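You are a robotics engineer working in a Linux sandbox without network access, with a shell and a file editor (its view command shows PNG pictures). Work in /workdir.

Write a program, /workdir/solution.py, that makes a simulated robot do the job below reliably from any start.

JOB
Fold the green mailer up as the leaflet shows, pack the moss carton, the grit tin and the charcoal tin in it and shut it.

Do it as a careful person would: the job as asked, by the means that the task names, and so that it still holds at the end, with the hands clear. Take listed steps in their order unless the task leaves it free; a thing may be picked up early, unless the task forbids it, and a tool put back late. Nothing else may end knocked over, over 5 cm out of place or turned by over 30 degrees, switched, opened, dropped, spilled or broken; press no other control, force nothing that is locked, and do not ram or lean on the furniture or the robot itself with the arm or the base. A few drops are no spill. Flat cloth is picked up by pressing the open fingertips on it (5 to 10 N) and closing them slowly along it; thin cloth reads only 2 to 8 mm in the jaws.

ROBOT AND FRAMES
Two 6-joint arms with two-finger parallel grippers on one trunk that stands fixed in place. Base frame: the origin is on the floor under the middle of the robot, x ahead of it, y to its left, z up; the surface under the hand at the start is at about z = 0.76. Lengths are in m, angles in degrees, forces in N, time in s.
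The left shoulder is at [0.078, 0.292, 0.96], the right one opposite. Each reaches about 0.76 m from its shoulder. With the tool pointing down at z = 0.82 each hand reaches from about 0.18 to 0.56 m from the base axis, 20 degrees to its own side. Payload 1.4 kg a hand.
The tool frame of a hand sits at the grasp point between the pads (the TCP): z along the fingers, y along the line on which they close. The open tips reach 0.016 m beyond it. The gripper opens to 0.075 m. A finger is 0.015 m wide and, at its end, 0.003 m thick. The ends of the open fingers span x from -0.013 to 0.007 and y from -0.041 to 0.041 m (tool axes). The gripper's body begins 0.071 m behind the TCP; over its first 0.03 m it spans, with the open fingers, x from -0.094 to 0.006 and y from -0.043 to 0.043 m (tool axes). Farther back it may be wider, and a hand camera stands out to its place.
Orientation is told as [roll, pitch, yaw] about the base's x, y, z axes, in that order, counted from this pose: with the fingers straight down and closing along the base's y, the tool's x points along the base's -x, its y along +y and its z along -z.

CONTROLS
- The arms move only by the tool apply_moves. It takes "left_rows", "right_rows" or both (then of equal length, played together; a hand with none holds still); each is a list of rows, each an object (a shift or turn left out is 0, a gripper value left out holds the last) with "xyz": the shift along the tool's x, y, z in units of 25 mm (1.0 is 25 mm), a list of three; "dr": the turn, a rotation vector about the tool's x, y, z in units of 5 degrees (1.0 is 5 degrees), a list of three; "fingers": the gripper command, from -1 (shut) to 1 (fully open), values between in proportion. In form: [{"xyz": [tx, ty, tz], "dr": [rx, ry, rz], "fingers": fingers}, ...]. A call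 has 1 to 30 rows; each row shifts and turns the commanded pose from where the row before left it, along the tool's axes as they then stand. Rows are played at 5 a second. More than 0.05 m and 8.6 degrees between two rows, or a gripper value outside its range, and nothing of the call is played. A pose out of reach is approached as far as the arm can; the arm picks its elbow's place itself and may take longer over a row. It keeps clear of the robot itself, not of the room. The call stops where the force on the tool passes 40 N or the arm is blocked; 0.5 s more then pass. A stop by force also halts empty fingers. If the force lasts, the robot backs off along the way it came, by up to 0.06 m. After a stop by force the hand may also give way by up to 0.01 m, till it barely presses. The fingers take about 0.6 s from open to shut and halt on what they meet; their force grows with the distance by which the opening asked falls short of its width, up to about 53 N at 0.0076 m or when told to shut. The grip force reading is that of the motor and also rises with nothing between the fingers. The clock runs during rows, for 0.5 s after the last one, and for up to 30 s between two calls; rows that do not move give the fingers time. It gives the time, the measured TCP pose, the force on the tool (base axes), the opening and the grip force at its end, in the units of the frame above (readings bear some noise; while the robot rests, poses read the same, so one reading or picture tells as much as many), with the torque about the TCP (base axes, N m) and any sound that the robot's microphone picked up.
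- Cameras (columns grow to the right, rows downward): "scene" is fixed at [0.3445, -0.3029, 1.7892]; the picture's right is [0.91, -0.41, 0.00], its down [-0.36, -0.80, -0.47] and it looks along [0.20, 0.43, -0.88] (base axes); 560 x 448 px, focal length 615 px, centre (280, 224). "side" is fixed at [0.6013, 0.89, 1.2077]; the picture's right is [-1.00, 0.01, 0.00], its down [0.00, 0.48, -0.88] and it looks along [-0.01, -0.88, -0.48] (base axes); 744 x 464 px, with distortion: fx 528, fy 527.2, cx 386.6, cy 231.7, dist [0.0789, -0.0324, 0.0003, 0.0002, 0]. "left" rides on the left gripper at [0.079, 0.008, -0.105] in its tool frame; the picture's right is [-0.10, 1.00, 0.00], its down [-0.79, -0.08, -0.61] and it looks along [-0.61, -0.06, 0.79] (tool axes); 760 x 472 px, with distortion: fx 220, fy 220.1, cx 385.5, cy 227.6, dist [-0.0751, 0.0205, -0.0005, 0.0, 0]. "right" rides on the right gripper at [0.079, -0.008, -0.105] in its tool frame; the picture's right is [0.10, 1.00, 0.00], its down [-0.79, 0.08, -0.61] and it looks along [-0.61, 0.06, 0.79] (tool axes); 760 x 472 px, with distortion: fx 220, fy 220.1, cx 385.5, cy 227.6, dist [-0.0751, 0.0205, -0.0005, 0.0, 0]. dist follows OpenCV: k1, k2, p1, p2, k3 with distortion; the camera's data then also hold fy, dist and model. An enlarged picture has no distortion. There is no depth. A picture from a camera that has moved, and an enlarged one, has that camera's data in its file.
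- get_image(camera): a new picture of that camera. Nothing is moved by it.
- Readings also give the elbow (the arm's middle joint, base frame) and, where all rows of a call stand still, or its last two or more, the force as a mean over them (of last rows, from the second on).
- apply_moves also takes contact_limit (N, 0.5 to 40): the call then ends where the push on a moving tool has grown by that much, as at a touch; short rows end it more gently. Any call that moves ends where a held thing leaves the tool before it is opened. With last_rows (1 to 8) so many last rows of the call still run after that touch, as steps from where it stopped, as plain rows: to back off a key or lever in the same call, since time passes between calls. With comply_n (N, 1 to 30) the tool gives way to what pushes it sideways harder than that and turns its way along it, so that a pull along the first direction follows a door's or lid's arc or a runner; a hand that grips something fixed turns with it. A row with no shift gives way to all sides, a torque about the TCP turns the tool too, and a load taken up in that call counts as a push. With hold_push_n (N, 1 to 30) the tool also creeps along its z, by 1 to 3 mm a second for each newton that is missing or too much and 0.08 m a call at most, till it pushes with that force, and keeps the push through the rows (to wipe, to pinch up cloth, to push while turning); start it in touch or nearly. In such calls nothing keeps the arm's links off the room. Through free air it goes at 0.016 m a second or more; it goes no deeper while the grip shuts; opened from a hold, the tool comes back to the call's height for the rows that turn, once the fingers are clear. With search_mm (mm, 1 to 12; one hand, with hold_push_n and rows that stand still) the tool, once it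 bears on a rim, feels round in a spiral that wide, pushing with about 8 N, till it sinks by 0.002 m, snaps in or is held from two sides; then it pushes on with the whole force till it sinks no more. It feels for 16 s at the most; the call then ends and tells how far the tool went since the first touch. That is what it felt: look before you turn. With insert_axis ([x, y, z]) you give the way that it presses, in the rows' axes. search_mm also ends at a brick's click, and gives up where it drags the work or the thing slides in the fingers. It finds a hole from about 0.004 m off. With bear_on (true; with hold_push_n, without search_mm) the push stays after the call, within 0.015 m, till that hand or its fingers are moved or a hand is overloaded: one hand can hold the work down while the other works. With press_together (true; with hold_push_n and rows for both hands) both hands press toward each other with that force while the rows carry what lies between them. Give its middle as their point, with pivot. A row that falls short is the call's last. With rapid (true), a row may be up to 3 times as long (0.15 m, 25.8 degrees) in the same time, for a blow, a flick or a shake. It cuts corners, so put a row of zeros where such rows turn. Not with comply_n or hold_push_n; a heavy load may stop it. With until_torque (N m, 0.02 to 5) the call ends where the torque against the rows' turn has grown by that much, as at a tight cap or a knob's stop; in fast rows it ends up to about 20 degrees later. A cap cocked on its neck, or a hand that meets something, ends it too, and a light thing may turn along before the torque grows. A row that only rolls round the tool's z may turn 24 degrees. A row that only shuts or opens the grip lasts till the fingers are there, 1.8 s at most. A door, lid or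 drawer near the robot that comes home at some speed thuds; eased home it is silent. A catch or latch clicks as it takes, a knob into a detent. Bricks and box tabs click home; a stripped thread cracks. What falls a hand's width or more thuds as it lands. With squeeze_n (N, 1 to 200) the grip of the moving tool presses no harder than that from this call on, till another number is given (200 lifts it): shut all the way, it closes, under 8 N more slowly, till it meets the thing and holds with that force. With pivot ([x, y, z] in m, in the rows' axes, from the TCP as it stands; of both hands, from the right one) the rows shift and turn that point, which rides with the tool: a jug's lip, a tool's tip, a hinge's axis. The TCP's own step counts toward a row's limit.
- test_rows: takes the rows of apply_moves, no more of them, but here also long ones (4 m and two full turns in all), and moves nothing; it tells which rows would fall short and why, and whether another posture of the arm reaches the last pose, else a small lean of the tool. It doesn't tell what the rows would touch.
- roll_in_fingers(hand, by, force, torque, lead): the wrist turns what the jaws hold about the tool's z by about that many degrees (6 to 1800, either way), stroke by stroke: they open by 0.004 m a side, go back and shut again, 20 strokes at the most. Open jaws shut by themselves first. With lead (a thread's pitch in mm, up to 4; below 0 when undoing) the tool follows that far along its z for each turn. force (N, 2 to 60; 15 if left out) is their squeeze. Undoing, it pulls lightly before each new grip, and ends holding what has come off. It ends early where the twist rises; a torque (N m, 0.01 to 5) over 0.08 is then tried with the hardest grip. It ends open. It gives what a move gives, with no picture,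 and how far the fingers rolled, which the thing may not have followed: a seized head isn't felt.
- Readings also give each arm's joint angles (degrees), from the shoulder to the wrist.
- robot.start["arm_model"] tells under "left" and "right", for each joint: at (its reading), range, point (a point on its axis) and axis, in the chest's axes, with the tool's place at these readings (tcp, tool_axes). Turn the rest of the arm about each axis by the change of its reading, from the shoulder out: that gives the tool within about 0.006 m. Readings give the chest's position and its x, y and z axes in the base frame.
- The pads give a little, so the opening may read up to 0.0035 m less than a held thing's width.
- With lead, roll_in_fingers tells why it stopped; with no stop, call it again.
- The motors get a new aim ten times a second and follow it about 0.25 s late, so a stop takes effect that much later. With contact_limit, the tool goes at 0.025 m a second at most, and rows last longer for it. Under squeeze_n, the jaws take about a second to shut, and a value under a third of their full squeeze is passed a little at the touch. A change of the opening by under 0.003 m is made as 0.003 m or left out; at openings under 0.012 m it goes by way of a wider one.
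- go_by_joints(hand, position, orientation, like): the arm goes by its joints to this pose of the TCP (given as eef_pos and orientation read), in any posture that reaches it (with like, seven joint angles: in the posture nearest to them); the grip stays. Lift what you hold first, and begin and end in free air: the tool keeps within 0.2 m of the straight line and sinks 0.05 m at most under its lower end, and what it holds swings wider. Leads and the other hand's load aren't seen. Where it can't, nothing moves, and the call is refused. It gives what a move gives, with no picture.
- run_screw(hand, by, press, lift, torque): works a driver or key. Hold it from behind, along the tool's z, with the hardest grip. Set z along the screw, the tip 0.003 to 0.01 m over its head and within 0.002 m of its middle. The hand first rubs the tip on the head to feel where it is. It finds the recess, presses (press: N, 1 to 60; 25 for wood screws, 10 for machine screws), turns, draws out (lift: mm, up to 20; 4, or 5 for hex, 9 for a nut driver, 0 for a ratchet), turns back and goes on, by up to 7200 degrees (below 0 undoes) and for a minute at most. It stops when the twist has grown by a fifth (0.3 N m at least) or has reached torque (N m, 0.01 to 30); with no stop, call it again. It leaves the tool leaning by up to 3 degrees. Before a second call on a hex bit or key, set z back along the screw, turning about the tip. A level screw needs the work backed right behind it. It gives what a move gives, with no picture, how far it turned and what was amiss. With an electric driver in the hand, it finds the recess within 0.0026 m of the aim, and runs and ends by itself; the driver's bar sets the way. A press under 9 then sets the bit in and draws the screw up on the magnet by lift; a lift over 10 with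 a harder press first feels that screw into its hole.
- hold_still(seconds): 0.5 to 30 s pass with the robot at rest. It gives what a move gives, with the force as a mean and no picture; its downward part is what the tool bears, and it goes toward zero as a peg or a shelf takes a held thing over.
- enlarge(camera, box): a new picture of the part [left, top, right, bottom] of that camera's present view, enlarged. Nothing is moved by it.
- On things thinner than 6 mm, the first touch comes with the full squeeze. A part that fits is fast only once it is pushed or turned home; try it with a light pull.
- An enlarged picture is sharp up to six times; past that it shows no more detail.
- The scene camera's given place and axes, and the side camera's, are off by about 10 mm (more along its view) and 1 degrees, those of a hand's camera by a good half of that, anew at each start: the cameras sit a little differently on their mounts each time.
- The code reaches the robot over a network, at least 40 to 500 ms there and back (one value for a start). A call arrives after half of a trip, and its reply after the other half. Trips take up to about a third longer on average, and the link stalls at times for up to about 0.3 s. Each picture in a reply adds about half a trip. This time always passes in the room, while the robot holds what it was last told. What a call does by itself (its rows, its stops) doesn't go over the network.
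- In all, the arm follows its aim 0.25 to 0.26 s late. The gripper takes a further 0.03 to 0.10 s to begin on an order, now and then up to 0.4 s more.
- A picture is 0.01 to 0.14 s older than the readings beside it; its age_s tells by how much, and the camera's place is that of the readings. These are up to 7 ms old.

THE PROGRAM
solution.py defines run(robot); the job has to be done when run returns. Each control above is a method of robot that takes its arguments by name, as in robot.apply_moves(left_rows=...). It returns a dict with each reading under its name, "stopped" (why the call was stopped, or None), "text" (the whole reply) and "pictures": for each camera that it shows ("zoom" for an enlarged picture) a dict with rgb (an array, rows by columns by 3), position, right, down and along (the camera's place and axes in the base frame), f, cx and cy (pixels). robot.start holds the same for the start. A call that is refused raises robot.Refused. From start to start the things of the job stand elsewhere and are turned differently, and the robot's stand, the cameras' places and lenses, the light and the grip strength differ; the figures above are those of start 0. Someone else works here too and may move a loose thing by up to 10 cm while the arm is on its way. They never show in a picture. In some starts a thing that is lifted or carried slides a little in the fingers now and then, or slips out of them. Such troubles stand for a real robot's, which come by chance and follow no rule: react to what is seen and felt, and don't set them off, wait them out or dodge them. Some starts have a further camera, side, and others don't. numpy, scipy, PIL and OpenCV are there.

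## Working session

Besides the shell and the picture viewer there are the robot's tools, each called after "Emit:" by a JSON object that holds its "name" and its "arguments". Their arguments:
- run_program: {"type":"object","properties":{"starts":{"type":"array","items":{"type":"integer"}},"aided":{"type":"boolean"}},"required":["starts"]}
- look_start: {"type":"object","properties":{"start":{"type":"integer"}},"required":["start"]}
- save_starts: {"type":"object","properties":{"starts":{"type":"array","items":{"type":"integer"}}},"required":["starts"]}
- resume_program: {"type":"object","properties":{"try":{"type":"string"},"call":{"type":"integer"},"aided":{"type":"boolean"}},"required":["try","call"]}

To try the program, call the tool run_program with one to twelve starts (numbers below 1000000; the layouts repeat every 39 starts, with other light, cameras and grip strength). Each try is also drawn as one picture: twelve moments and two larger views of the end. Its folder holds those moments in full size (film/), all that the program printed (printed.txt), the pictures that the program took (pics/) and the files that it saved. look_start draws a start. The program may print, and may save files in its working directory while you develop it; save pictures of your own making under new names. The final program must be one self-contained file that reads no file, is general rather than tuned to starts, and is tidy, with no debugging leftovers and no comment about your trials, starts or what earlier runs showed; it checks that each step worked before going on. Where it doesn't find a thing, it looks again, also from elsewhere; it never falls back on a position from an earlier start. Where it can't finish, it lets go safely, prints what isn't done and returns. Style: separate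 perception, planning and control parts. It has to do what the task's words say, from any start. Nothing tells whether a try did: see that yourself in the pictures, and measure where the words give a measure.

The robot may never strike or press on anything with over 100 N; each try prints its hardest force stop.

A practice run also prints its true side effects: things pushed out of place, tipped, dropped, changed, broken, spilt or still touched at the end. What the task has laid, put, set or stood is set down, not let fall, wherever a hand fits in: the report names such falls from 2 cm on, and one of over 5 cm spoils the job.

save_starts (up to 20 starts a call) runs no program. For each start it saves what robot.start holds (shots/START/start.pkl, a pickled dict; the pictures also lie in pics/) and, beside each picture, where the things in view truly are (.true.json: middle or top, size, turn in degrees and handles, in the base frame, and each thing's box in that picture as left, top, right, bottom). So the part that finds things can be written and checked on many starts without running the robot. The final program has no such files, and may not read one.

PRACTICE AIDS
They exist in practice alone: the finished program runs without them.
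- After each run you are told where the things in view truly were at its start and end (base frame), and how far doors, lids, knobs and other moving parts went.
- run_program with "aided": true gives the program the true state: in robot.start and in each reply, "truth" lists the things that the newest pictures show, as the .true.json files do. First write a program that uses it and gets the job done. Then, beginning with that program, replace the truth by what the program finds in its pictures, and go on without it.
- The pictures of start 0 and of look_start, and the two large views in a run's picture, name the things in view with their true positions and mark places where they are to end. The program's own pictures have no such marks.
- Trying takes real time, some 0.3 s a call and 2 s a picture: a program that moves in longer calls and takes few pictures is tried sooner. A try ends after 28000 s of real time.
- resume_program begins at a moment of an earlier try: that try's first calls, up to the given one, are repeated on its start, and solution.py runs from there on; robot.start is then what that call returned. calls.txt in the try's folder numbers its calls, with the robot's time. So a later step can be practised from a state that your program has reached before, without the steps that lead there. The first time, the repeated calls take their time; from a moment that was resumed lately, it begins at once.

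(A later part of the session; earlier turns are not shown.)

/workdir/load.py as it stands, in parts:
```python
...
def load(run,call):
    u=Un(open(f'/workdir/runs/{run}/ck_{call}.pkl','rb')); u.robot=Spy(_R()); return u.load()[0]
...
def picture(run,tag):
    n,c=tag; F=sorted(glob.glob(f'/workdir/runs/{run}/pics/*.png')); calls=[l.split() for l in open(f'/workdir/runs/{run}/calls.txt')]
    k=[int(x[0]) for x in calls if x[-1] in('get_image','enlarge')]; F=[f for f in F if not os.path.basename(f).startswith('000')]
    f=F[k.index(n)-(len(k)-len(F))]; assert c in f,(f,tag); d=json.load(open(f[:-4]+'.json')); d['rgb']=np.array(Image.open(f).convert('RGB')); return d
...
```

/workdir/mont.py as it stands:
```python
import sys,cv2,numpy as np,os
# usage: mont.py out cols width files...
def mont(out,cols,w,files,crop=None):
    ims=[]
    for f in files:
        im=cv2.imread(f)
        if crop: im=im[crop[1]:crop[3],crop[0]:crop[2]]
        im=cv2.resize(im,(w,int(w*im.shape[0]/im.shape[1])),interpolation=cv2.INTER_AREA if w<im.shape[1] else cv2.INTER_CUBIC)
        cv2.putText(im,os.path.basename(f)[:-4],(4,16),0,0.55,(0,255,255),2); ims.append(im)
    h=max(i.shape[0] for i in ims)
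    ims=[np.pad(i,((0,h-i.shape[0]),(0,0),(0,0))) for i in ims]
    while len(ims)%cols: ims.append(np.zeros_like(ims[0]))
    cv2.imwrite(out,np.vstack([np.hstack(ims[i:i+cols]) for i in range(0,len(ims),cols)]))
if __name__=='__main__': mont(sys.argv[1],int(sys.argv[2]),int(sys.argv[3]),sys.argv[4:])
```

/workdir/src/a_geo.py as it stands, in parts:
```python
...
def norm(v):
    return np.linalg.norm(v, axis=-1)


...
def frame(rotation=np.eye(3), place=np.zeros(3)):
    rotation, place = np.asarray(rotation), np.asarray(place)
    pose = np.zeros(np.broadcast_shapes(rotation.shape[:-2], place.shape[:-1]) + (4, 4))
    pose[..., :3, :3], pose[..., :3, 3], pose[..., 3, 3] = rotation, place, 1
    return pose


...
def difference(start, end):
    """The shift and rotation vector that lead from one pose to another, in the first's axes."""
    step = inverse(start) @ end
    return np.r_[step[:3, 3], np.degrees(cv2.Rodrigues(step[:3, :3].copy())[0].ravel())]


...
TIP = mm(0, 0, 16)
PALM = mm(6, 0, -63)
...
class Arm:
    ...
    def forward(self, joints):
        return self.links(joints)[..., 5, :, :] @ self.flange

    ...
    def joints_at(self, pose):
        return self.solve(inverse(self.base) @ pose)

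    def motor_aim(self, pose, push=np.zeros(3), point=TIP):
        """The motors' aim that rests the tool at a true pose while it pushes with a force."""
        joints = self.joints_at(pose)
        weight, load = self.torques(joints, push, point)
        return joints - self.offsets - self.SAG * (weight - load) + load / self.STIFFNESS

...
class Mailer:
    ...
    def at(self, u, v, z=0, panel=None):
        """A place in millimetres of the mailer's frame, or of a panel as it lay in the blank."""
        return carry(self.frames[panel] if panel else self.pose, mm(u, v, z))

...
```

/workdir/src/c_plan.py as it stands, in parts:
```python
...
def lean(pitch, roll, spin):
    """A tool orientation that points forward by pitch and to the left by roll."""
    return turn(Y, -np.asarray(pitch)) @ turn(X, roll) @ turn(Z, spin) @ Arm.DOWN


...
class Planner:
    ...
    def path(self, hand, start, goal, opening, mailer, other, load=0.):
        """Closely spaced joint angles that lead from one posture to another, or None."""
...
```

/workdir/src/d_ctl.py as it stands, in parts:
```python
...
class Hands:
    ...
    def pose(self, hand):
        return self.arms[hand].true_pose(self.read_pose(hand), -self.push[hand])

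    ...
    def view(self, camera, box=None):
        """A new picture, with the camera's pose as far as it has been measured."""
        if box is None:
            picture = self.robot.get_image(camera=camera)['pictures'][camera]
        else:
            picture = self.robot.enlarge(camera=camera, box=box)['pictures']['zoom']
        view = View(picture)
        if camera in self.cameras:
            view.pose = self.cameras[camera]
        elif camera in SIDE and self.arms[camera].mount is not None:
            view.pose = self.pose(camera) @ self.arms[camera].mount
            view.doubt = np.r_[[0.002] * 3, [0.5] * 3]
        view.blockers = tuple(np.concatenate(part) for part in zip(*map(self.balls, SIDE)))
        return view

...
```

```bash
cd /workdir; export OMP_NUM_THREADS=1; cat > t6.py <<'P'
from load import *
for run,call in (('065_start0',344),('065_start11',245),('065_start12',319),('065_start1',257),('065_start4',232),('065_start20',261),('065_start6',289),('065_start15',264)):
    j=load(run,call); m=j.mailer; arm=j.arms['right']; out=[]
    for pitch in (44,36,30):
        R=m.pose[:3,:3]@lean(pitch,0,0); P=frame(R,m.at(20,-89.9,16)-R@TIP); o=[]
        for F in (20,25):
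            a=arm.motor_aim(P,-F*Z,PALM); q=arm.joints_at(P)-arm.offsets; d=difference(arm.forward(q),arm.forward(a)); o.append('%.0f/%.0f'%(1000*norm(d[:3]),norm(d[3:])))
        out.append(' '.join(o))
    print(run,np.round(m.pose[:2,3]*1000),'|'.join(out),np.round(a-q))
P
python3 t6.py; grep -h "blocked" runs/0[56]*/log.txt | grep STOP | cut -c1-200 | tail -20
```

```text
065_start0 [468. 218.] 146/21 184/27|135/19 170/24|nan/0 nan/0 [nan nan nan nan nan nan]
065_start11 [437. 180.] 121/18 153/23|113/16 144/20|107/15 136/19 [ 0.  9.  5.  5. -1. -0.]
065_start12 [455. 139.] 112/17 141/22|105/15 133/20|99/14 126/18 [ 0.  9.  5.  4. -1. -0.]
065_start1 [404.  52.] 103/18 130/22|93/15 118/19|85/13 108/17 [ 0.  7.  4.  6. -0. -0.]
065_start4 [420.  44.] 106/18 134/23|96/16 121/20|87/14 111/17 [ 0.  7.  4.  6. -0. -0.]
065_start20 [449.  92.] 108/17 136/22|100/15 126/19|94/13 119/17 [ 0.  8.  4.  5. -1. -0.]
065_start6 [405. 159.] 107/17 135/22|99/15 126/19|93/14 118/18 [ 0.  8.  5.  5. -1.  0.]
065_start15 [416. 202.] 117/18 148/22|109/16 138/20|103/14 131/18 [ 0.  9.  5.  4. -1. -0.]
   STOP 181 stopped in row 20 (right hand): the arm was blocked; the commanded pose is now the measured one ('l', [0.0, -0.0, -0.0], [0.0, 0.0, 0.0]) ('r', [4.0, 3.0, -1.0], [-0.0, -0.0, -13.0])
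   STOP 109 stopped in row 20 (right hand): the arm was blocked; the commanded pose is now the measured one ('l', [-0.0, -1.0, -1.0], [0.0, 0.0, 0.0]) ('r', [4.0, 4.0, -1.0], [-0.0, -0.0, -13.0])
   STOP 143 stopped in row 20 (right hand): the arm was blocked; the commanded pose is now the measured one ('l', [0.0, 0.0, -1.0], [0.0, 0.0, 0.0]) ('r', [4.0, 4.0, -0.0], [-0.0, -0.0, -13.0])
   STOP 160 stopped in row 20 (right hand): the arm was blocked; the commanded pose is now the measured one ('l', [-0.0, -1.0, -0.0], [0.0, 0.0, 0.0]) ('r', [4.0, 5.0, -2.0], [-0.0, -0.0, -13.0])
   STOP 208 stopped in row 18 (right hand): the arm was blocked; the commanded pose is now the measured one ('l', [-0.0, 0.0, -0.0], [-0.0, -0.0, 0.0]) ('r', [1.0, 2.0, 0.0], [-0.0, -0.0, -15.0])
   STOP 359 stopped in row 12 (right hand): the arm was blocked; the commanded pose is now the measured one ('l', [4.0, 1.0, 1.0], [-0.0, -0.0, -8.0]) ('r', [0.0, -1.0, 7.0], [-0.0, -0.0, -18.0])
   STOP 262 stopped in row 6 (right hand): the arm was blocked; the commanded pose is now the measured one ('l', [1.0, -2.0, 0.0], [-0.0, -0.0, -8.0]) ('r', [1.0, 0.0, 0.0], [-0.0, -0.0, -25.0])
   STOP 344 stopped in row 6 (right hand): the arm was blocked; the commanded pose is now the measured one ('l', [0.0, -1.0, 0.0], [-0.0, -0.0, -8.0]) ('r', [2.0, 0.0, -0.0], [-0.0, -0.0, -25.0])
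   STOP 308 stopped in row 8 (right hand): the arm was blocked; the commanded pose is now the measured one ('l', [1.0, 0.0, 0.0], [-0.0, -0.0, -8.0]) ('r', [0.0, 0.0, 2.0], [-0.0, -0.0, -25.0])
   STOP 426 stopped in row 11 (right hand): the arm was blocked; the commanded pose is now the measured one ('l', [-0.0, -0.0, -1.0], [-0.0, -0.0, -8.0]) ('r', [1.0, -0.0, 0.0], [-0.0, -0.0, -18.0])
   STOP 373 stopped in row 12 (right hand): the arm was blocked; the commanded pose is now the measured one ('l', [1.0, 0.0, 0.0], [-0.0, -0.0, -8.0]) ('r', [-0.0, 0.0, 1.0], [-0.0, -0.0, -18.0])
   STOP 425 stopped in row 12 (right hand): the arm was blocked; the commanded pose is now the measured one ('l', [1.0, -0.0, -1.0], [-0.0, -0.0, -8.0]) ('r', [-0.0, 0.0, 0.0], [-0.0, -0.0, -18.0])
   STOP 477 stopped in row 13 (right hand): the arm was blocked; the commanded pose is now the measured one ('l', [0.0, -1.0, 1.0], [-0.0, -0.0, -8.0]) ('r', [-1.0, 0.0, 0.0], [-0.0, -0.0, -18.0])
   STOP 547 stopped in row 11 (right hand): the arm was blocked; the commanded pose is now the measured one ('l', [1.0, 0.0, -0.0], [-0.0, -0.0, -8.0]) ('r', [-1.0, 0.0, 2.0], [-0.0, -0.0, -18.0])
   STOP 599 stopped in row 12 (right hand): the arm was blocked; the commanded pose is now the measured one ('l', [0.0, 0.0, 0.0], [-0.0, -0.0, -8.0]) ('r', [-2.0, -2.0, 1.0], [-0.0, -0.0, -18.0])
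   STOP 369 stopped in row 21 (right hand): the arm was blocked; the commanded pose is now the measured one ('l', [-0.0, 0.0, -0.0], [-0.0, -0.0, -8.0]) ('r', [-0.0, -1.0, 0.0], [-0.0, -0.0, -20.0])
   STOP 270 stopped in row 17 (right hand): the arm was blocked; the commanded pose is now the measured one ('l', [0.0, -0.0, -0.0], [-0.0, -0.0, -8.0]) ('r', [-1.0, 0.0, -0.0], [-0.0, -0.0, -20.0])
   STOP 346 stopped in row 8 (right hand): the arm was blocked; the commanded pose is now the measured one ('l', [0.0, 0.0, 0.0], [-0.0, -0.0, -8.0]) ('r', [1.0, 1.0, 1.0], [-0.0, -0.0, -25.0])
   STOP 476 stopped in row 15 (right hand): the arm was blocked; the commanded pose is now the measured one ('l', [-1.0, -0.0, -1.0], [0.0, 0.0, 0.0]) ('r', [1.0, 1.0, 4.0], [-0.0, -0.0, -12.0])
```

```bash
cd /workdir; ./lg 065_start11 430 600
```

```text
== bend the tuck flap 431 747s
435 753s LOOK ag0.83 [422 72] -5 e3.0/-0.6 mv0 FR=87 BA=91 LI=-4 lt=90(83) li=90(97)
436 grip l [-58 20 37] e[2 1 2] P[0.4 -1.2 -1.7] op 32.7
438 run l [-58 20 37] e[0 1 2] P[0.7 -1.5 -2.4] op 2.4
439 bear_down l [-58 20 37] e[1 1 2] P[0.5 -0.8 -14] op 2.4
442 761s LOOK ag0.77 [422 72] -5 e0.8/-0.7 mv0 TILT1 FR=88 BA=89 lt=90(83) li=90(97)
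445 bend_tuck r [59 -40 209] e[2 0 6] P[0.3 1.2 -1.5] op 31.8 | box [-0.6 0.5] 1 FR=89 BA=89
448 bend_tuck r [66 -40 173] e[1 -3 3] P[2.3 0.2 -0.6] op 2.1 | box [0.4 0.6] 1 FR=88 BA=84 LI=-15 TU=100
450 bend_tuck r [31 -40 195] e[3 -2 1] P[-1.6 -1.0 0.3] op 2.1 | box [0.4 0.6] 1 FR=88 BA=88 LI=-2 TU=59
453 bend_tuck r [31 -40 195] e[2 1 1] P[-2.5 -1.9 1.6] op 20.1 | box [0.4 0.6] 1 FR=88 BA=89 TU=53
456 781s LOOK ag0.80 [422 72] -5 e0.1/-0.5 mv1 FR=88 BA=88 TU=54 lt=90(83) li=90(97)
== bend the right wing 456 781s
459 curl_wing r [22 -92 131] e[5 -3 -1] P[-0.4 3.7 1.4] op 49.8 | box [-0.9 -0.1] 1 FR=88 rw=65
461 curl_wing r [46 -44 130] e[2 -6 1] P[0.4 3.6 0.9] op 17.1 | box [0.9 2.1] 2 FR=88 LI=-5 TU=53 rw=156
463 curl_wing r [-2 -114 132] e[2 1 -1] P[0.7 0.2 3.7] op 71.7 | box [0.9 2.1] 2 FR=88 rw=85
466 796s LOOK ag0.82 [424 74] -4 e0.8/-0.6 mv4 FR=88 BA=90? TU=54? lt=90(83) li=90(97) rw=86
== bend the left wing 466 796s
468 let_go l [-58 20 37] e[1 1 1] P[0.2 -0.9 -1.4] op 2.4
470 let_go l [-59 20 87] e[-1 2 -3] P[0.2 -0.8 -0.9] op 32.4
474 811s LOOK ag0.83 [426 74] -4 e3.2/-0.7 mv3 FR=87 BA=92? LI=-5 TU=54 lt=90(83) li=90(97) rw=86
478 816s LOOK ag0.78 [426 74] -4 e2.6/-0.7 mv1 FR=87 BA=92 LI=-5(-2) TU=54 lt=90(83) rw=86
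479 grip r [-59 -20 37] e[3 0 4] P[0.3 1.4 -0.4] op 31.8
481 run r [-59 -20 37] e[2 0 3] P[0.2 0.8 -0.0] op 2.4
482 bear_down r [-59 -20 37] e[3 1 4] P[0.1 1.0 -12] op 2.4
485 826s LOOK ag0.80 [430 72] -4 e1.9/-0.9 mv4 TILT2 FR=86 BA=92 TU=54? lt=90(83) li=90(97) rw=87
488 curl_wing l [15 92 130] e[8 10 -1] P[-1.9 -5 -0.6] op 50.1 | box [-2.1 1.5] 1 FR=91 lw=36 rw=85
490 curl_wing l [40 44 129] e[8 8 4] P[-1.1 -3.3 -0.9] op 16.8 | box [0.2 -2.3] -1 FR=91 LI=9 TU=52 lw=26
492 curl_wing l [-9 114 130] e[6 0 6] P[-2.1 0.6 -0.4] op 71.4 | box [-20.9 12.3] 8 FR=91 BA=91 LI=10 lw=26 rw=80
496 840s LOOK ag0.58 [408 83] 3 e3.0/-0.2 mv38 TILT5 FR=90 BA=93 LI=12 TU=53? lt=90(83) lw=27 rw=79
== bend the left wing 496 840s
499 curl_wing l [-3 82 116] e[3 4 -1] P[-0.5 -3.8 -0.6] op 50.4 | box [5.2 -2.3] -2 FR=90 lw=47
501 curl_wing l [22 44 123] e[18 12 1] P[-4.8 -4.2 -0.6] op 15.9 | box [9.8 -10.6] -7 FR=91 LI=12 lw=20
503 curl_wing l [-25 114 110] e[0 -1 2] P[-0.4 0.7 0.2] op 72.3 | box [7.9 -8.5] -5 FR=89 lw=36
507 857s LOOK ag0.65 [418 75] -2 e1.6/-0.5 mv23 FR=88 BA=93? TU=53? lt=90(83) li=90(97) lw=36 rw=78?
== bend the left wing 507 857s
510 curl_wing l [9 79 127] e[-1 1 -3] P[0.1 -2.1 0.0] op 50.4 | box [-1.6 -0.2] 0 FR=89 lw=97
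512 curl_wing l [35 44 128] e[5 11 -1] P[0.5 -6 -0.6] op 15.6 | box [0.5 -2.1] -1 FR=89 TU=51 lw=156
514 curl_wing l [-13 114 127] e[1 -2 2] P[-0.1 1.0 0.3] op 72.3 | box [0.5 -2.1] -1 FR=89 lw=85
517 874s LOOK ag0.70 [420 74] -4 e1.3/-0.6 mv5 FR=88 BA=92? TU=52? lt=90(83) li=90(96) lw=86 rw=79?
== shut the lid 517 874s
519 let_go r [-59 -20 37] e[-6 0 3] P[1.9 3.0 -3.4] op 2.4
521 let_go r [-60 -20 87] e[0 -2 -2] P[0.8 2.3 -2.4] op 32.4
525 890s LOOK ag0.76 [422 73] -3 e4.1/-0.3 mv3 FR=86 BA=94? TU=52 lt=90(83) li=90(96) lw=85 rw=80
529 895s LOOK ag0.70 [419 73] -3 e1.2/-0.2 mv3 FR=89? BA=92 TU=53 lt=90(83) lw=84 rw=81
531 shut r [18 -35 232] e[2 -2 3] P[0.0 1.3 -1.3] op 47.4 | box [-4.1 -0.1] 0 BA=91 TU=51 lw=85 rw=79
533 shut r [18 -35 202] e[3 0 0] P[-0.0 1.1 -1.1] op 47.4 | box [-4.1 -0.1] 0 BA=91 LI=2 TU=53 lw=85 rw=79
535 shut r [11 -35 189] e[6 -1 1] P[-0.4 1.2 -2.3] op 47.4 | box [-4.1 -0.1] 0 BA=91 LI=7 TU=59 lw=85 rw=79
537 shut r [8 -35 176] e[3 -1 3] P[0.2 2.0 -4.5] op 47.4 | box [-4.1 -0.1] 0 BA=91 LI=9 TU=81 lw=85 rw=79
539 shut r [-1 -35 161] e[-1 0 8] P[0.5 1.6 -4.6] op 47.4 | box [-4.1 -0.1] 0 FR=89 BA=91 LI=9 TU=97 lw=85 rw=79
541 shut r [-28 -35 136] e[5 2 10] P[-1.0 2.6 -6] op 47.1 | box [-4.1 -0.1] 0 FR=89 BA=91 LI=19 TU=109 lw=85 rw=79
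543 shut r [-42 -35 112] e[7 4 11] P[-0.2 2.5 -6] op 46.8 | box [-4.1 -0.1] 0 FR=89 BA=91 LI=32 TU=116 lw=87 rw=86
545 shut r [-48 -35 93] e[5 4 11] P[0.9 3.2 -7] op 47.1 | box [-4.1 -0.1] 0 FR=89 BA=91 LI=44 TU=120 lw=88 rw=88
547 shut r [-51 -35 77] e[4 5 14] P[1.4 3.5 -7] op 47.1 | box [-4.1 -0.1] 0 FR=89 BA=91 LI=52 TU=121 lw=88 rw=88
549 shut r [-14 -35 90] e[10 6 12] P[-0.8 0.2 -3.1] op 60.9 | box [-5.1 -0.2] 0 FR=89 BA=91 LI=59 TU=97 lw=88 rw=88
551 shut r [-18 -35 76] e[8 4 9] P[-1.1 -0.5 -2.8] op 60.6 | box [-5.1 -0.2] 0 FR=89 BA=91.2 LI=77.3 TU=69 lw=89 rw=89
553 shut r [-18 -35 63] e[8 4 13] P[0.1 1.4 -7] op 60.6 | box [-5.1 -0.2] 0 FR=90 BA=91.2 LI=85.0 TU=58 lw=89 rw=89
555 shut r [-18 -35 63] e[7 5 11] P[0.6 1.8 -17] op 60.6 | box [-5.1 -0.2] 0 FR=91 BA=91.2 LI=86.4 TU=51 lw=89 rw=89
557 shut r [-18 -35 63] e[7 5 11] P[0.3 1.2 -2.7] op 60.6 | box [-5.1 -0.2] 0 FR=91 BA=91.2 LI=86.2 TU=52 lw=89 rw=89
559 shut r [-18 -35 103] e[3 0 -2] P[-0.6 -0.4 0.5] op 60.6 | box [-6.1 -0.3] -1 FR=91 BA=91 LI=64 TU=56 lw=88 rw=88
563 932s LOOK ag0.88 [420 68] -1 e2.7/0.0 mv10 FR=87(91) BA=93? LI=54 TU=62 lt=90(83) li=90(96) lw=89 rw=80(88)
== shut the lid 563 932s
567 939s LOOK ag0.80 [419 68] -1 e2.1/-0.0 mv1 FR=85(91) BA=92? LI=55 TU=61 lt=90(83) lw=89 rw=89
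569 shut r [-76 -35 136] e[1 0 2] P[0.3 0.2 -1.3] op 50.4 | box [-2.4 1.2] 0 FR=91 LI=54 TU=61 lw=88 rw=88
571 shut r [-76 -35 106] e[1 0 4] P[0.3 0.2 -1.3] op 50.4 | box [-2.4 1.2] 0 FR=91 BA=91 LI=55 TU=63 lw=88 rw=88
573 shut r [-72 -35 100] e[-6 -2 0] P[0.3 0.2 -2.2] op 54.6 | box [-2.4 1.2] 0 FR=91 BA=91 LI=60 TU=64 lw=88 rw=88
575 shut r [-62 -35 91] e[-14 -5 -8] P[0.4 0.3 -3.4] op 57.6 | box [-2.4 1.2] 0 FR=91 BA=91 LI=70 TU=64 lw=89 rw=89
577 shut r [-55 -35 75] e[-16 -7 -9] P[0.2 0.2 -2.3] op 65.4 | box [-0.4 1.2] 1 FR=91 BA=91.0 LI=80.8 TU=64 lw=89 rw=89
579 shut r [-49 -35 79] e[-11 -7 -10] P[1.1 0.5 -1.4] op 48.0 | box [1.6 1.2] 2 FR=91 BA=91.1 LI=81.2 TU=68 lw=89 rw=89
581 shut r [-13 -35 91] e[2 -3 0] P[-1.1 0.1 -0.6] op 62.1 | box [1.6 1.2] 1 FR=91 BA=91.1 LI=70.7 TU=68 lw=89 rw=89
583 shut r [-17 -35 77] e[1 -3 0] P[-0.7 0.3 -2.3] op 62.1 | box [1.6 1.2] 1 FR=91 BA=91.2 LI=82.7 TU=68 lw=89 rw=89
585 shut r [-17 -35 64] e[2 -2 8] P[-0.2 0.8 -6] op 62.1 | box [1.6 1.2] 1 FR=91 BA=91.2 LI=85.4 TU=58 lw=89 rw=89
587 shut r [-17 -35 64] e[3 -2 7] P[0.0 1.0 -16] op 62.1 | box [1.6 1.2] 1 FR=91 BA=91.2 LI=86.5 TU=48 lw=89 rw=89
589 shut r [-17 -35 64] e[2 -3 7] P[0.4 1.1 -3.6] op 62.1 | box [1.6 1.2] 1 FR=91 BA=91.2 LI=86.5 TU=49 lw=89 rw=89
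591 shut r [-17 -35 104] e[4 -2 -3] P[-0.7 0.4 -0.3] op 62.1 | box [0.6 1.2] 1 FR=91 BA=91 LI=64 TU=55 lw=88 rw=88
595 968s LOOK ag0.90 [423 68] 0 e2.5/-0.9 mv5 FR=88(91) BA=93? LI=57 TU=56 lt=90(83) li=90(96) lw=90 rw=80?
== shut the lid 595 968s
599 973s LOOK ag0.79 [422 68] 0 e2.6/-0.8 mv0 FR=90 BA=93? LI=57 TU=56 lt=90(83) lw=89 rw=90
```

```bash
cd /workdir; ./lg 065_start20 484 651 | cut -c1-150
```

```text
485 789s LOOK ag0.82 [415 -13] -2 e0.3/-0.2 mv0 FR=90 BA=88 TU=54 ri=90(97)
== bend the right wing 485 789s
488 curl_wing r [23 -91 132] e[1 -4 -5] P[1.5 4.6 0.6] op 50.1 | box [-0.1 0.3] 0 FR=90 rw=68
490 curl_wing r [48 -44 130] e[1 -6 -2] P[1.3 3.7 1.6] op 17.6 | box [0.9 1.3] 1 FR=89 LI=-6 TU=53 rw=156
492 curl_wing r [-1 -114 134] e[-1 0 -1] P[0.6 -0.5 0.9] op 71.7 | box [0.9 1.3] 0 FR=89 rw=84
495 804s LOOK ag0.84 [417 -11] -1 e0.3/0.5 mv3 FR=90 BA=89? LI=-4? TU=54? rt=90(82) ri=90(97) rw=86
== bend the left wing 495 804s
497 let_go l [-57 20 37] e[0 2 0] P[-0.6 0.6 1.7] op 2.2
499 let_go l [-57 20 87] e[-3 2 -4] P[-0.7 1.4 3.7] op 32.2
503 818s LOOK ag0.86 [417 -12] -2 e0.8/0.4 mv1 FR=89? BA=90? LI=-4? TU=54 rt=90(82) ri=90(97) rw=86
507 824s LOOK ag0.84 [417 -12] -1 e1.0/0.5 mv0 FR=89 BA=90 LI=-3 TU=53 rt=90(82) ri=90(97) rw=87
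508 grip r [-57 -20 37] e[2 -1 2] P[0.3 1.5 -1.3] op 31.6
510 run r [-57 -20 37] e[1 -1 1] P[0.4 1.6 -1.4] op 2.2
511 bear_down r [-57 -20 37] e[3 0 2] P[0.2 1.2 -13] op 2.2
514 832s LOOK ag0.80 [420 -12] -1 e0.4/-0.3 mv3 FR=89 BA=90 LI=-4? TU=54? rt=90(82) ri=90(97) rw=86
517 curl_wing l [21 93 132] e[7 10 -4] P[-2.1 -5 -0.3] op 50.1 | box [-0.1 0.3] -1 FR=91 lw=38
519 curl_wing l [45 44 130] e[10 8 2] P[-2.1 -2.3 0.1] op 16.8 | box [1.9 -3.7] -2 FR=91 LI=7 TU=52 lw=23
521 curl_wing l [-3 114 133] e[7 -1 2] P[-2.7 1.6 1.0] op 71.7 | box [-15.2 12.2] 5 FR=91 LI=11 lw=30 rw=77
525 846s LOOK ag0.70 [405 -1] 4 e0.9/0.0 mv28 TILT3 FR=89 BA=94? LI=10 TU=55? lw=29 rt=90(82) ri=90(97) rw=77
== bend the left wing 525 846s
529 curl_wing l [-4 81 117] e[8 4 1] P[0.1 -4.6 1.5] op 49.6 | box [3.8 -4.1] -3 FR=89 lw=31
531 curl_wing l [21 44 123] e[18 8 2] P[-2.8 -2.4 0.6] op 17.4 | box [6.2 -11.3] -6 FR=91 LI=11 lw=23
533 curl_wing l [-26 114 111] e[0 0 -4] P[-0.6 1.1 1.2] op 72.5 | box [5.4 -9.2] -5 FR=90 lw=30
536 868s LOOK ag0.58 [426 -10] -1 e14.3/-0.2 mv32 FR=89 BA=101? LI=-6? TU=51? lw=31 rt=90(82) ri=90(97) rw=78?
== bend the left wing 536 868s
539 curl_wing l [-4 80 123] e[-3 0 -2] P[0.1 -1.6 -0.2] op 50.4 | box [-14.3 0.3] 0 FR=90 lw=96
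541 curl_wing l [22 44 126] e[1 6 0] P[-0.4 -2.4 -0.2] op 17.1 | box [-14.3 -0.7] 0 FR=90 LI=3 TU=51 lw=160
543 curl_wing l [-27 114 121] e[-3 -1 -4] P[-1.1 2.1 1.5] op 72.2 | box [-14.3 -0.7] 0 FR=90 lw=87
546 885s LOOK ag0.78 [413 -10] -1 e1.4/-0.3 mv13 FR=91 BA=93? TU=52? lw=86 rt=90(82) ri=90(97) rw=77?
== shut the lid 546 885s
548 let_go r [-57 -20 37] e[-4 1 1] P[0.9 1.0 -1.8] op 2.2
550 let_go r [-57 -20 87] e[-4 -1 -3] P[-0.2 -0.8 0.6] op 32.2
554 901s LOOK ag0.80 [413 -10] -1 e1.1/-0.3 mv1 FR=90? BA=92? TU=52 lw=85 rt=90(82) ri=90(97) rw=79
558 906s LOOK ag0.80 [413 -10] -1 e1.1/-0.2 mv0 FR=90 BA=92 TU=52 lw=85 rt=90(82) ri=90(97) rw=79
560 shut r [17 -10 231] e[-2 -4 1] P[-0.3 -0.7 2.8] op 47.3 | box [-0.6 0.9] 0 FR=90 BA=91 LI=2 TU=51 lw=87 rw=77
562 shut r [17 -10 201] e[0 -2 0] P[-0.1 0.2 0.4] op 47.3 | box [-0.6 0.9] 0 FR=90 BA=91 LI=2 TU=58 lw=87 rw=77
564 shut r [10 -10 188] e[-1 -2 -1] P[-0.0 0.0 -0.3] op 47.3 | box [-0.6 0.9] 0 FR=90 BA=91 LI=4 TU=76 lw=87 rw=77
566 shut r [8 -10 175] e[-3 -2 -2] P[0.3 -0.1 -1.1] op 47.3 | box [-0.6 0.9] 0 FR=90 BA=91 LI=6 TU=94 lw=87 rw=77
568 shut r [-1 -10 160] e[-2 -2 3] P[0.3 0.5 -2.4] op 47.3 | box [-0.6 0.9] 0 FR=90 BA=91 LI=12 TU=102 lw=87 rw=77
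570 shut r [-24 -10 139] e[8 -1 8] P[-1.9 1.6 -6] op 44.8 | box [-0.6 0.9] 0 FR=90 BA=91 LI=17 TU=112 lw=87 rw=78
572 shut r [-39 -10 115] e[18 2 14] P[-1.9 1.7 -5] op 44.8 | box [-0.6 0.9] 0 FR=90 BA=91 LI=22 TU=123 lw=87 rw=82
574 shut r [-45 -10 96] e[28 5 20] P[-2.6 1.6 -5] op 45.1 | box [-0.6 0.9] 0 FR=90 BA=91 LI=22 TU=133 lw=87 rw=82
576 shut r [-48 -10 80] e[26 6 21] P[-1.8 1.9 -6] op 45.4 | box [-0.6 0.9] 0 FR=90 BA=91 LI=30 TU=134 lw=87 rw=86
578 shut r [-12 -10 92] e[36 5 29] P[-4.6 0.5 -3.5] op 62.7 | box [-1.6 0.9] 0 FR=90 BA=91 LI=25 TU=105 lw=87 rw=85
580 shut r [-15 -10 78] e[43 9 32] P[-4.4 0.8 -5] op 62.4 | box [-3.6 2.9] -1 FR=90 BA=91 LI=23 TU=111 lw=87 rw=84
582 shut r [-16 -10 65] e[48 10 41] P[-2.2 3.2 -11] op 62.2 | box [-3.6 2.9] -1 FR=90 BA=91 LI=21 TU=115 lw=87 rw=84
584 shut r [-16 -10 65] e[48 10 40] P[-0.4 4.1 -21] op 62.2 | box [-3.6 2.9] -1 FR=90 BA=91 LI=21 TU=115 lw=87 rw=84
586 shut r [-16 -10 65] e[49 10 40] P[-2.9 3.2 -7] op 62.4 | box [-3.6 2.9] -1 FR=90 BA=91 LI=21 TU=115 lw=87 rw=84
STOP 587 row 8 (right hand): the held thing left the tool; the commanded pose is now the measured one ('l', [1.0, -1.0], [0.0, 0.0]) ('r', [1.0, -1.0]
589 shut r [-16 -10 105] e[16 4 5] P[-2.8 -1.2 1.9] op 62.2 | box [-46.6 -3.3] -1 FR=90 BA=91 LI=11 TU=113 lw=87 rw=84
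anchor 590 l [-0.2 -1. 0.6] [0.1 -0.1 0]
anchor 592 r [-0.8 0.9 1.8] [-0.1 0.3 -0.3]
595 942s LOOK ag0.85 [419 -107] -33 e1.6/0.1 mv148 FR=90 BA=90 LI=7 TU=73(69) lw=85? rt=90(82) ri=90(97) rw=87
== set the mailer where both hands reach it 595 942s
599 950s LOOK ag0.81 [420 -107] -33 e1.3/0.0 mv0 FR=90 BA=91 LI=6 TU=78(73) lt=90(86) lw=85? rt=90(82) ri=90(97) rw=85
600 grip r [-56 -55 37] e[0 2 3] P[0.2 0.4 -0.4] op 31.6
602 run r [-56 -55 37] e[3 0 3] P[-0.3 0.7 -1.3] op 2.5
603 run r [-56 -55 37] e[7 0 6] P[0.5 3.0 -4.7] op 2.5
604 run r [-56 -55 37] e[10 0 9] P[0.8 4.4 -7] op 2.5
606 let_go r [-56 -55 87] e[0 -1 -3] P[-0.1 -0.2 0.8] op 32.5
609 963s LOOK ag0.81 [417 -14] -1 e0.9/-0.3 mv10 FR=90 BA=91 LI=6 TU=77 lt=90(86) lw=84? rt=90(82) ri=90(97) rw=87
== shut the lid 609 963s
613 968s LOOK ag0.85 [417 -14] -1 e0.9/-0.4 mv0 FR=90? BA=91? LI=5? TU=78(75) lt=90(86) lw=84 rt=90(82) ri=90(97) rw=88(84)
617 974s LOOK ag0.84 [416 -15] -1 e1.1/-0.4 mv0 FR=90 BA=91 LI=6 TU=76 lt=90(86) lw=84 rt=90(82) ri=90(97) rw=87
619 shut r [0 -10 210] e[-2 -1 1] P[-0.1 -0.9 2.7] op 47.3 | box [-0.3 0.8] 0 FR=90 BA=89 LI=9 TU=75 lw=86 rw=84
621 shut r [0 -10 180] e[-1 -1 0] P[0.1 0.2 -0.0] op 47.6 | box [-0.3 0.8] 0 FR=90 BA=89 LI=9 TU=80 lw=86 rw=84
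623 shut r [0 -10 180] e[-2 -2 -1] P[0.1 -0.2 0.2] op 47.6 | box [-0.3 0.8] 0 FR=90 BA=89 LI=9 TU=82 lw=86 rw=84
625 shut r [0 -10 171] e[-2 -2 -1] P[0.2 -0.1 -1.1] op 47.6 | box [-0.3 0.8] 0 FR=90 BA=89 LI=10 TU=93 lw=86 rw=84
627 shut r [-7 -10 155] e[-2 -1 -1] P[0.2 -0.2 -0.9] op 47.6 | box [-0.3 0.8] 0 FR=90 BA=90 LI=16 TU=106 lw=86 rw=84
629 shut r [-23 -10 140] e[-1 -1 0] P[-1.1 0.2 -2.7] op 45.1 | box [-1.3 0.8] 0 FR=90 BA=91 LI=25 TU=111 lw=86 rw=85
631 shut r [-38 -10 116] e[2 -1 6] P[-0.1 1.7 -5] op 45.1 | box [-1.3 0.8] 0 FR=90 BA=91 LI=36 TU=112 lw=87 rw=88
633 shut r [-44 -10 97] e[1 0 5] P[0.7 2.0 -6] op 45.1 | box [-1.3 0.8] 0 FR=90 BA=91 LI=48 TU=115 lw=88 rw=88
635 shut r [-47 -10 82] e[-2 0 4] P[1.9 2.3 -7] op 45.1 | box [-1.3 0.8] 0 FR=90 BA=91 LI=62 TU=113 lw=88 rw=88
637 shut r [-11 -10 93] e[10 2 7] P[-1.5 0.1 -2.0] op 62.2 | box [-1.3 0.8] 0 FR=90 BA=91 LI=59 TU=106 lw=88 rw=88
639 shut r [-15 -10 78] e[9 2 5] P[-1.7 -0.2 -1.9] op 62.2 | box [-1.3 0.8] 0 FR=89 BA=91.2 LI=76.2 TU=101 lw=89 rw=89
641 shut r [-16 -10 66] e[8 2 2] P[-1.8 -0.5 -2.5] op 62.2 | box [-1.3 0.8] 0 FR=89 BA=91.2 LI=91.2 TU=88 lw=89 rw=89
643 shut r [-16 -10 66] e[8 2 2] P[-1.0 0.1 -13] op 62.2 | box [-1.3 0.8] 0 FR=89 BA=91.2 LI=91.3 TU=88 lw=89 rw=89
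645 shut r [-16 -10 66] e[5 0 2] P[-0.6 0.5 -0.3] op 62.2 | box [-1.3 0.8] 0 FR=89 BA=91.2 LI=91.2 TU=88 rw=89
647 shut r [-16 -10 106] e[-1 -3 -5] P[-0.9 -0.5 3.1] op 61.9 | box [-1.3 0.8] 0 FR=89 BA=91.2 LI=91.2 TU=88 rw=89
651 1006s LOOK ag0.88 [416 -15] -1 e1.2/-0.6 mv1 FR=89? BA=91? LI=95? TU=91? lt=90(86) lw=84(89) rt=90(82) ri=90(97) rw=88
DONE 651 1006s
```

```bash
cd /workdir; ./lg 065_start15 450 556 | cut -c1-150; cat > pk.py <<'P'
# python3 pk.py RUN cols width call call ... : montage of the pictures of these calls
import sys,glob,os
from mont import mont
run=sys.argv[1]; F=sorted(glob.glob(f'runs/{run}/pics/*.png')); calls=[l.split() for l in open(f'runs/{run}/calls.txt')]
k=[int(x[0]) for x in calls if x[-1] in('get_image','enlarge')]; F=[f for f in F if not os.path.basename(f).startswith('000')]
mont('a.png',int(sys.argv[2]),int(sys.argv[3]),[F[k.index(int(n))-(len(k)-len(F))] for n in sys.argv[4:]])
P
python3 pk.py 065_start11 3 560 459 488 490 483 484 485
```

```text
450 768s LOOK ag0.84 [400 116] -3 e1.0/-0.2 mv2 FR=90 BA=88 TU=53 lt=90(82) li=90(98) ri=90(96)
== bend the right wing 450 768s
453 curl_wing r [20 -92 130] e[-1 -2 -2] P[-0.7 2.0 0.1] op 49.9 | box [0.6 -0.8] 0 FR=91 rw=69
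455 curl_wing r [45 -44 130] e[2 -4 -1] P[-0.2 2.1 -0.4] op 15.6 | box [1.5 1.2] 1 FR=89 LI=-2 TU=52 rw=161
457 curl_wing r [-4 -114 131] e[-2 0 -2] P[-0.0 -0.6 -0.1] op 71.7 | box [1.5 1.2] 1 FR=89 rw=89
460 784s LOOK ag0.67 [403 117] -2 e1.2/-0.2 mv5 FR=88 BA=90? TU=52? lt=90(82) li=90(97) rt=90(82) ri=90(97) rw=92
== bend the left wing 460 784s
462 let_go l [-57 20 37] e[1 1 0] P[0.2 -1.2 -1.6] op 2.2
464 let_go l [-58 20 87] e[-3 1 -3] P[0.1 0.0 0.3] op 32.1
468 801s LOOK ag0.63 [403 117] -2 e2.1/-0.4 mv0 FR=88 BA=93 LI=-5(-2) TU=53 lt=90(82) li=90(97) rw=91?
472 806s LOOK ag0.68 [401 118] -2 e0.7/-0.5 mv2 FR=90 BA=92 LI=-4 TU=54? lt=90(82) rt=90(82) ri=90(97) rw=89
473 grip r [-58 -20 37] e[-2 2 1] P[-0.2 -1.9 1.2] op 31.9
475 run r [-58 -20 37] e[-2 2 0] P[-0.1 -1.7 1.3] op 2.2
STOP 476 row 15 (right hand): the arm was blocked; the commanded pose is now the measured one ('l', [-1.0, -1.0], [0.0, 0.0]) ('r', [1.0, 1.0, 4.0], [
476 bear_down r [-58 -20 37] e[-3 2 1] P[0.0 0.0 0.0] op 2.2
FAILED 476 Bump ['curl_wing', 'hold_rim', 'bear_down', 'follow', 'follow', 'play']
RECOVER 476
481 820s LOOK ag0.69 [399 118] -2 e0.5/0.4 mv4 FR=90 BA=92 LI=-5? TU=54? lt=90(82) li=90(97) rt=90(82) ri=90(97) rw=89
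anchor 482 l [0.1 0.1 0] [0. 0.1 -0.1]
483 ease r [-56 -38 73] e[1 -4 -5] P[-0.6 -0.7 2.2] op 16.3
485 ease r [-80 -466 324] e[0 0 -39] P[0.0 0.0 0.0] op 16.3
anchor 486 r [0. 0. 0.] [0. 0. 0.]
489 838s LOOK ag0.66 [400 118] -2 e1.0/0.4 mv1 FR=89 BA=93(90) LI=-6(-2) TU=54 lt=90(82) li=90(97) rw=90?
== bend the left wing 489 838s
493 844s LOOK ag0.69 [399 118] -2 e0.6/0.4 mv1 FR=89 BA=92 LI=-4 TU=54 lt=90(82) rt=90(82) ri=90(97) rw=89
494 grip r [-57 -20 37] e[0 1 2] P[0.1 0.0 -0.4] op 32.3
496 run r [-57 -20 37] e[-1 1 2] P[0.0 -0.3 -0.0] op 2.2
497 bear_down r [-57 -20 37] e[2 0 3] P[-0.9 -0.6 -12] op 2.2
500 854s LOOK ag0.67 [399 118] -2 e0.5/0.3 mv1 FR=90 BA=92 LI=-5? TU=54? lt=90(82) li=90(97) rt=90(82) ri=90(97) rw=89
503 curl_wing l [16 92 131] e[1 3 -4] P[-1.4 -2.6 0.8] op 50.2 | box [-0.3 -0.4] 0 FR=91 lw=72
505 curl_wing l [41 44 130] e[0 6 -4] P[-0.5 -3.0 0.4] op 17.6 | box [0.7 -1.4] 0 FR=89 TU=51 lw=156
507 curl_wing l [-8 114 132] e[2 -2 1] P[-0.6 1.7 0.8] op 71.5 | box [0.7 -1.4] 0 FR=89 lw=85
510 868s LOOK ag0.78 [399 117] -3 e0.5/-0.6 mv3 FR=90 BA=92? TU=53? lt=90(82) li=90(97) lw=86 rt=90(82) ri=90(97) rw=89?
== shut the lid 510 868s
512 let_go r [-57 -20 37] e[0 1 2] P[-0.0 -0.2 -0.5] op 2.2
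514 let_go r [-58 -20 87] e[-2 -3 -2] P[-0.1 -0.3 0.3] op 32.3
518 884s LOOK ag0.64 [401 116] -3 e1.6/-0.5 mv2 FR=88 BA=93 TU=53 lt=90(82) li=90(97) lw=88(85) rw=90?
522 890s LOOK ag0.66 [401 116] -3 e1.6/-0.3 mv0 FR=88? BA=93 LI=-3(-0) TU=53 lt=90(82) lw=88 rt=90(82) ri=90(97) rw=90
524 shut r [20 -35 232] e[0 -3 2] P[-0.3 -0.4 1.2] op 47.3 | box [-1.6 -0.1] 1 BA=90 TU=51 lw=85 rw=89
526 shut r [20 -35 202] e[3 1 2] P[-0.2 0.4 -0.9] op 47.3 | box [-1.6 -0.1] 1 BA=90 TU=53 lw=85 rw=89
528 shut r [13 -35 190] e[6 0 0] P[-0.5 1.5 -3.3] op 47.3 | box [-1.6 -0.1] 1 BA=91 LI=7 TU=58 lw=85 rw=89
530 shut r [11 -35 177] e[4 0 4] P[-0.4 0.8 -3.6] op 47.3 | box [-1.6 -0.1] 1 BA=91 LI=8 TU=77 lw=85 rw=89
532 shut r [2 -35 162] e[3 0 10] P[-0.1 1.7 -4.8] op 47.3 | box [-1.6 -0.1] 1 FR=89 BA=91 LI=14 TU=89 lw=85 rw=89
534 shut r [-26 -35 137] e[-4 4 7] P[-0.8 0.3 -3.9] op 47.3 | box [-1.6 -0.1] 1 FR=89 BA=91 LI=27 TU=97 lw=86 rw=89
536 shut r [-41 -35 114] e[-5 4 6] P[0.6 1.3 -4.7] op 45.5 | box [-1.6 -0.1] 1 FR=89 BA=91 LI=45 TU=97 lw=88 rw=89
538 shut r [-46 -35 95] e[-6 4 2] P[1.0 0.6 -4.2] op 45.5 | box [2.3 1.1] 1 FR=89 BA=91 LI=61 TU=88 lw=88 rw=89
540 shut r [-49 -35 79] e[-8 4 2] P[2.0 2.2 -6] op 46.0 | box [5.3 1.3] 1 FR=89 BA=91.2 LI=71.4 TU=77 lw=89 rw=89
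542 shut r [-13 -35 91] e[3 0 4] P[-1.1 -0.5 -1.1] op 62.5 | box [5.3 1.3] 2 FR=89 BA=91.2 LI=71.0 TU=56 lw=89 rw=89
544 shut r [-17 -35 77] e[4 0 2] P[-1.4 -1.1 -1.1] op 62.5 | box [5.4 0.3] 2 FR=89 BA=91.2 LI=83.7 TU=56 lw=89 rw=89
546 shut r [-17 -35 64] e[4 1 11] P[0.3 2.3 -8] op 62.3 | box [5.4 0.3] 2 FR=90 BA=91.2 LI=86.2 TU=45 lw=89 rw=89
548 shut r [-17 -35 64] e[4 0 11] P[-0.2 2.1 -18] op 62.3 | box [5.4 0.3] 2 FR=91 BA=91.2 LI=86.9 TU=38 lw=89 rw=89
550 shut r [-17 -35 64] e[3 1 9] P[1.0 2.5 -4.2] op 62.3 | box [5.3 1.3] 2 FR=91 BA=91.2 LI=87.0 TU=39 lw=89 rw=89
552 shut r [-17 -35 104] e[3 0 -2] P[-0.6 -0.8 0.7] op 62.5 | box [5.4 0.3] 1 FR=91 BA=91 LI=67 TU=44 lw=89 rw=89
556 930s LOOK ag0.81 [410 113] 2 e1.6/0.3 mv19 FR=90 BA=92 LI=54 TU=50 lt=90(82) li=90(97) lw=88 rw=91?
== shut the lid 556 930s
```

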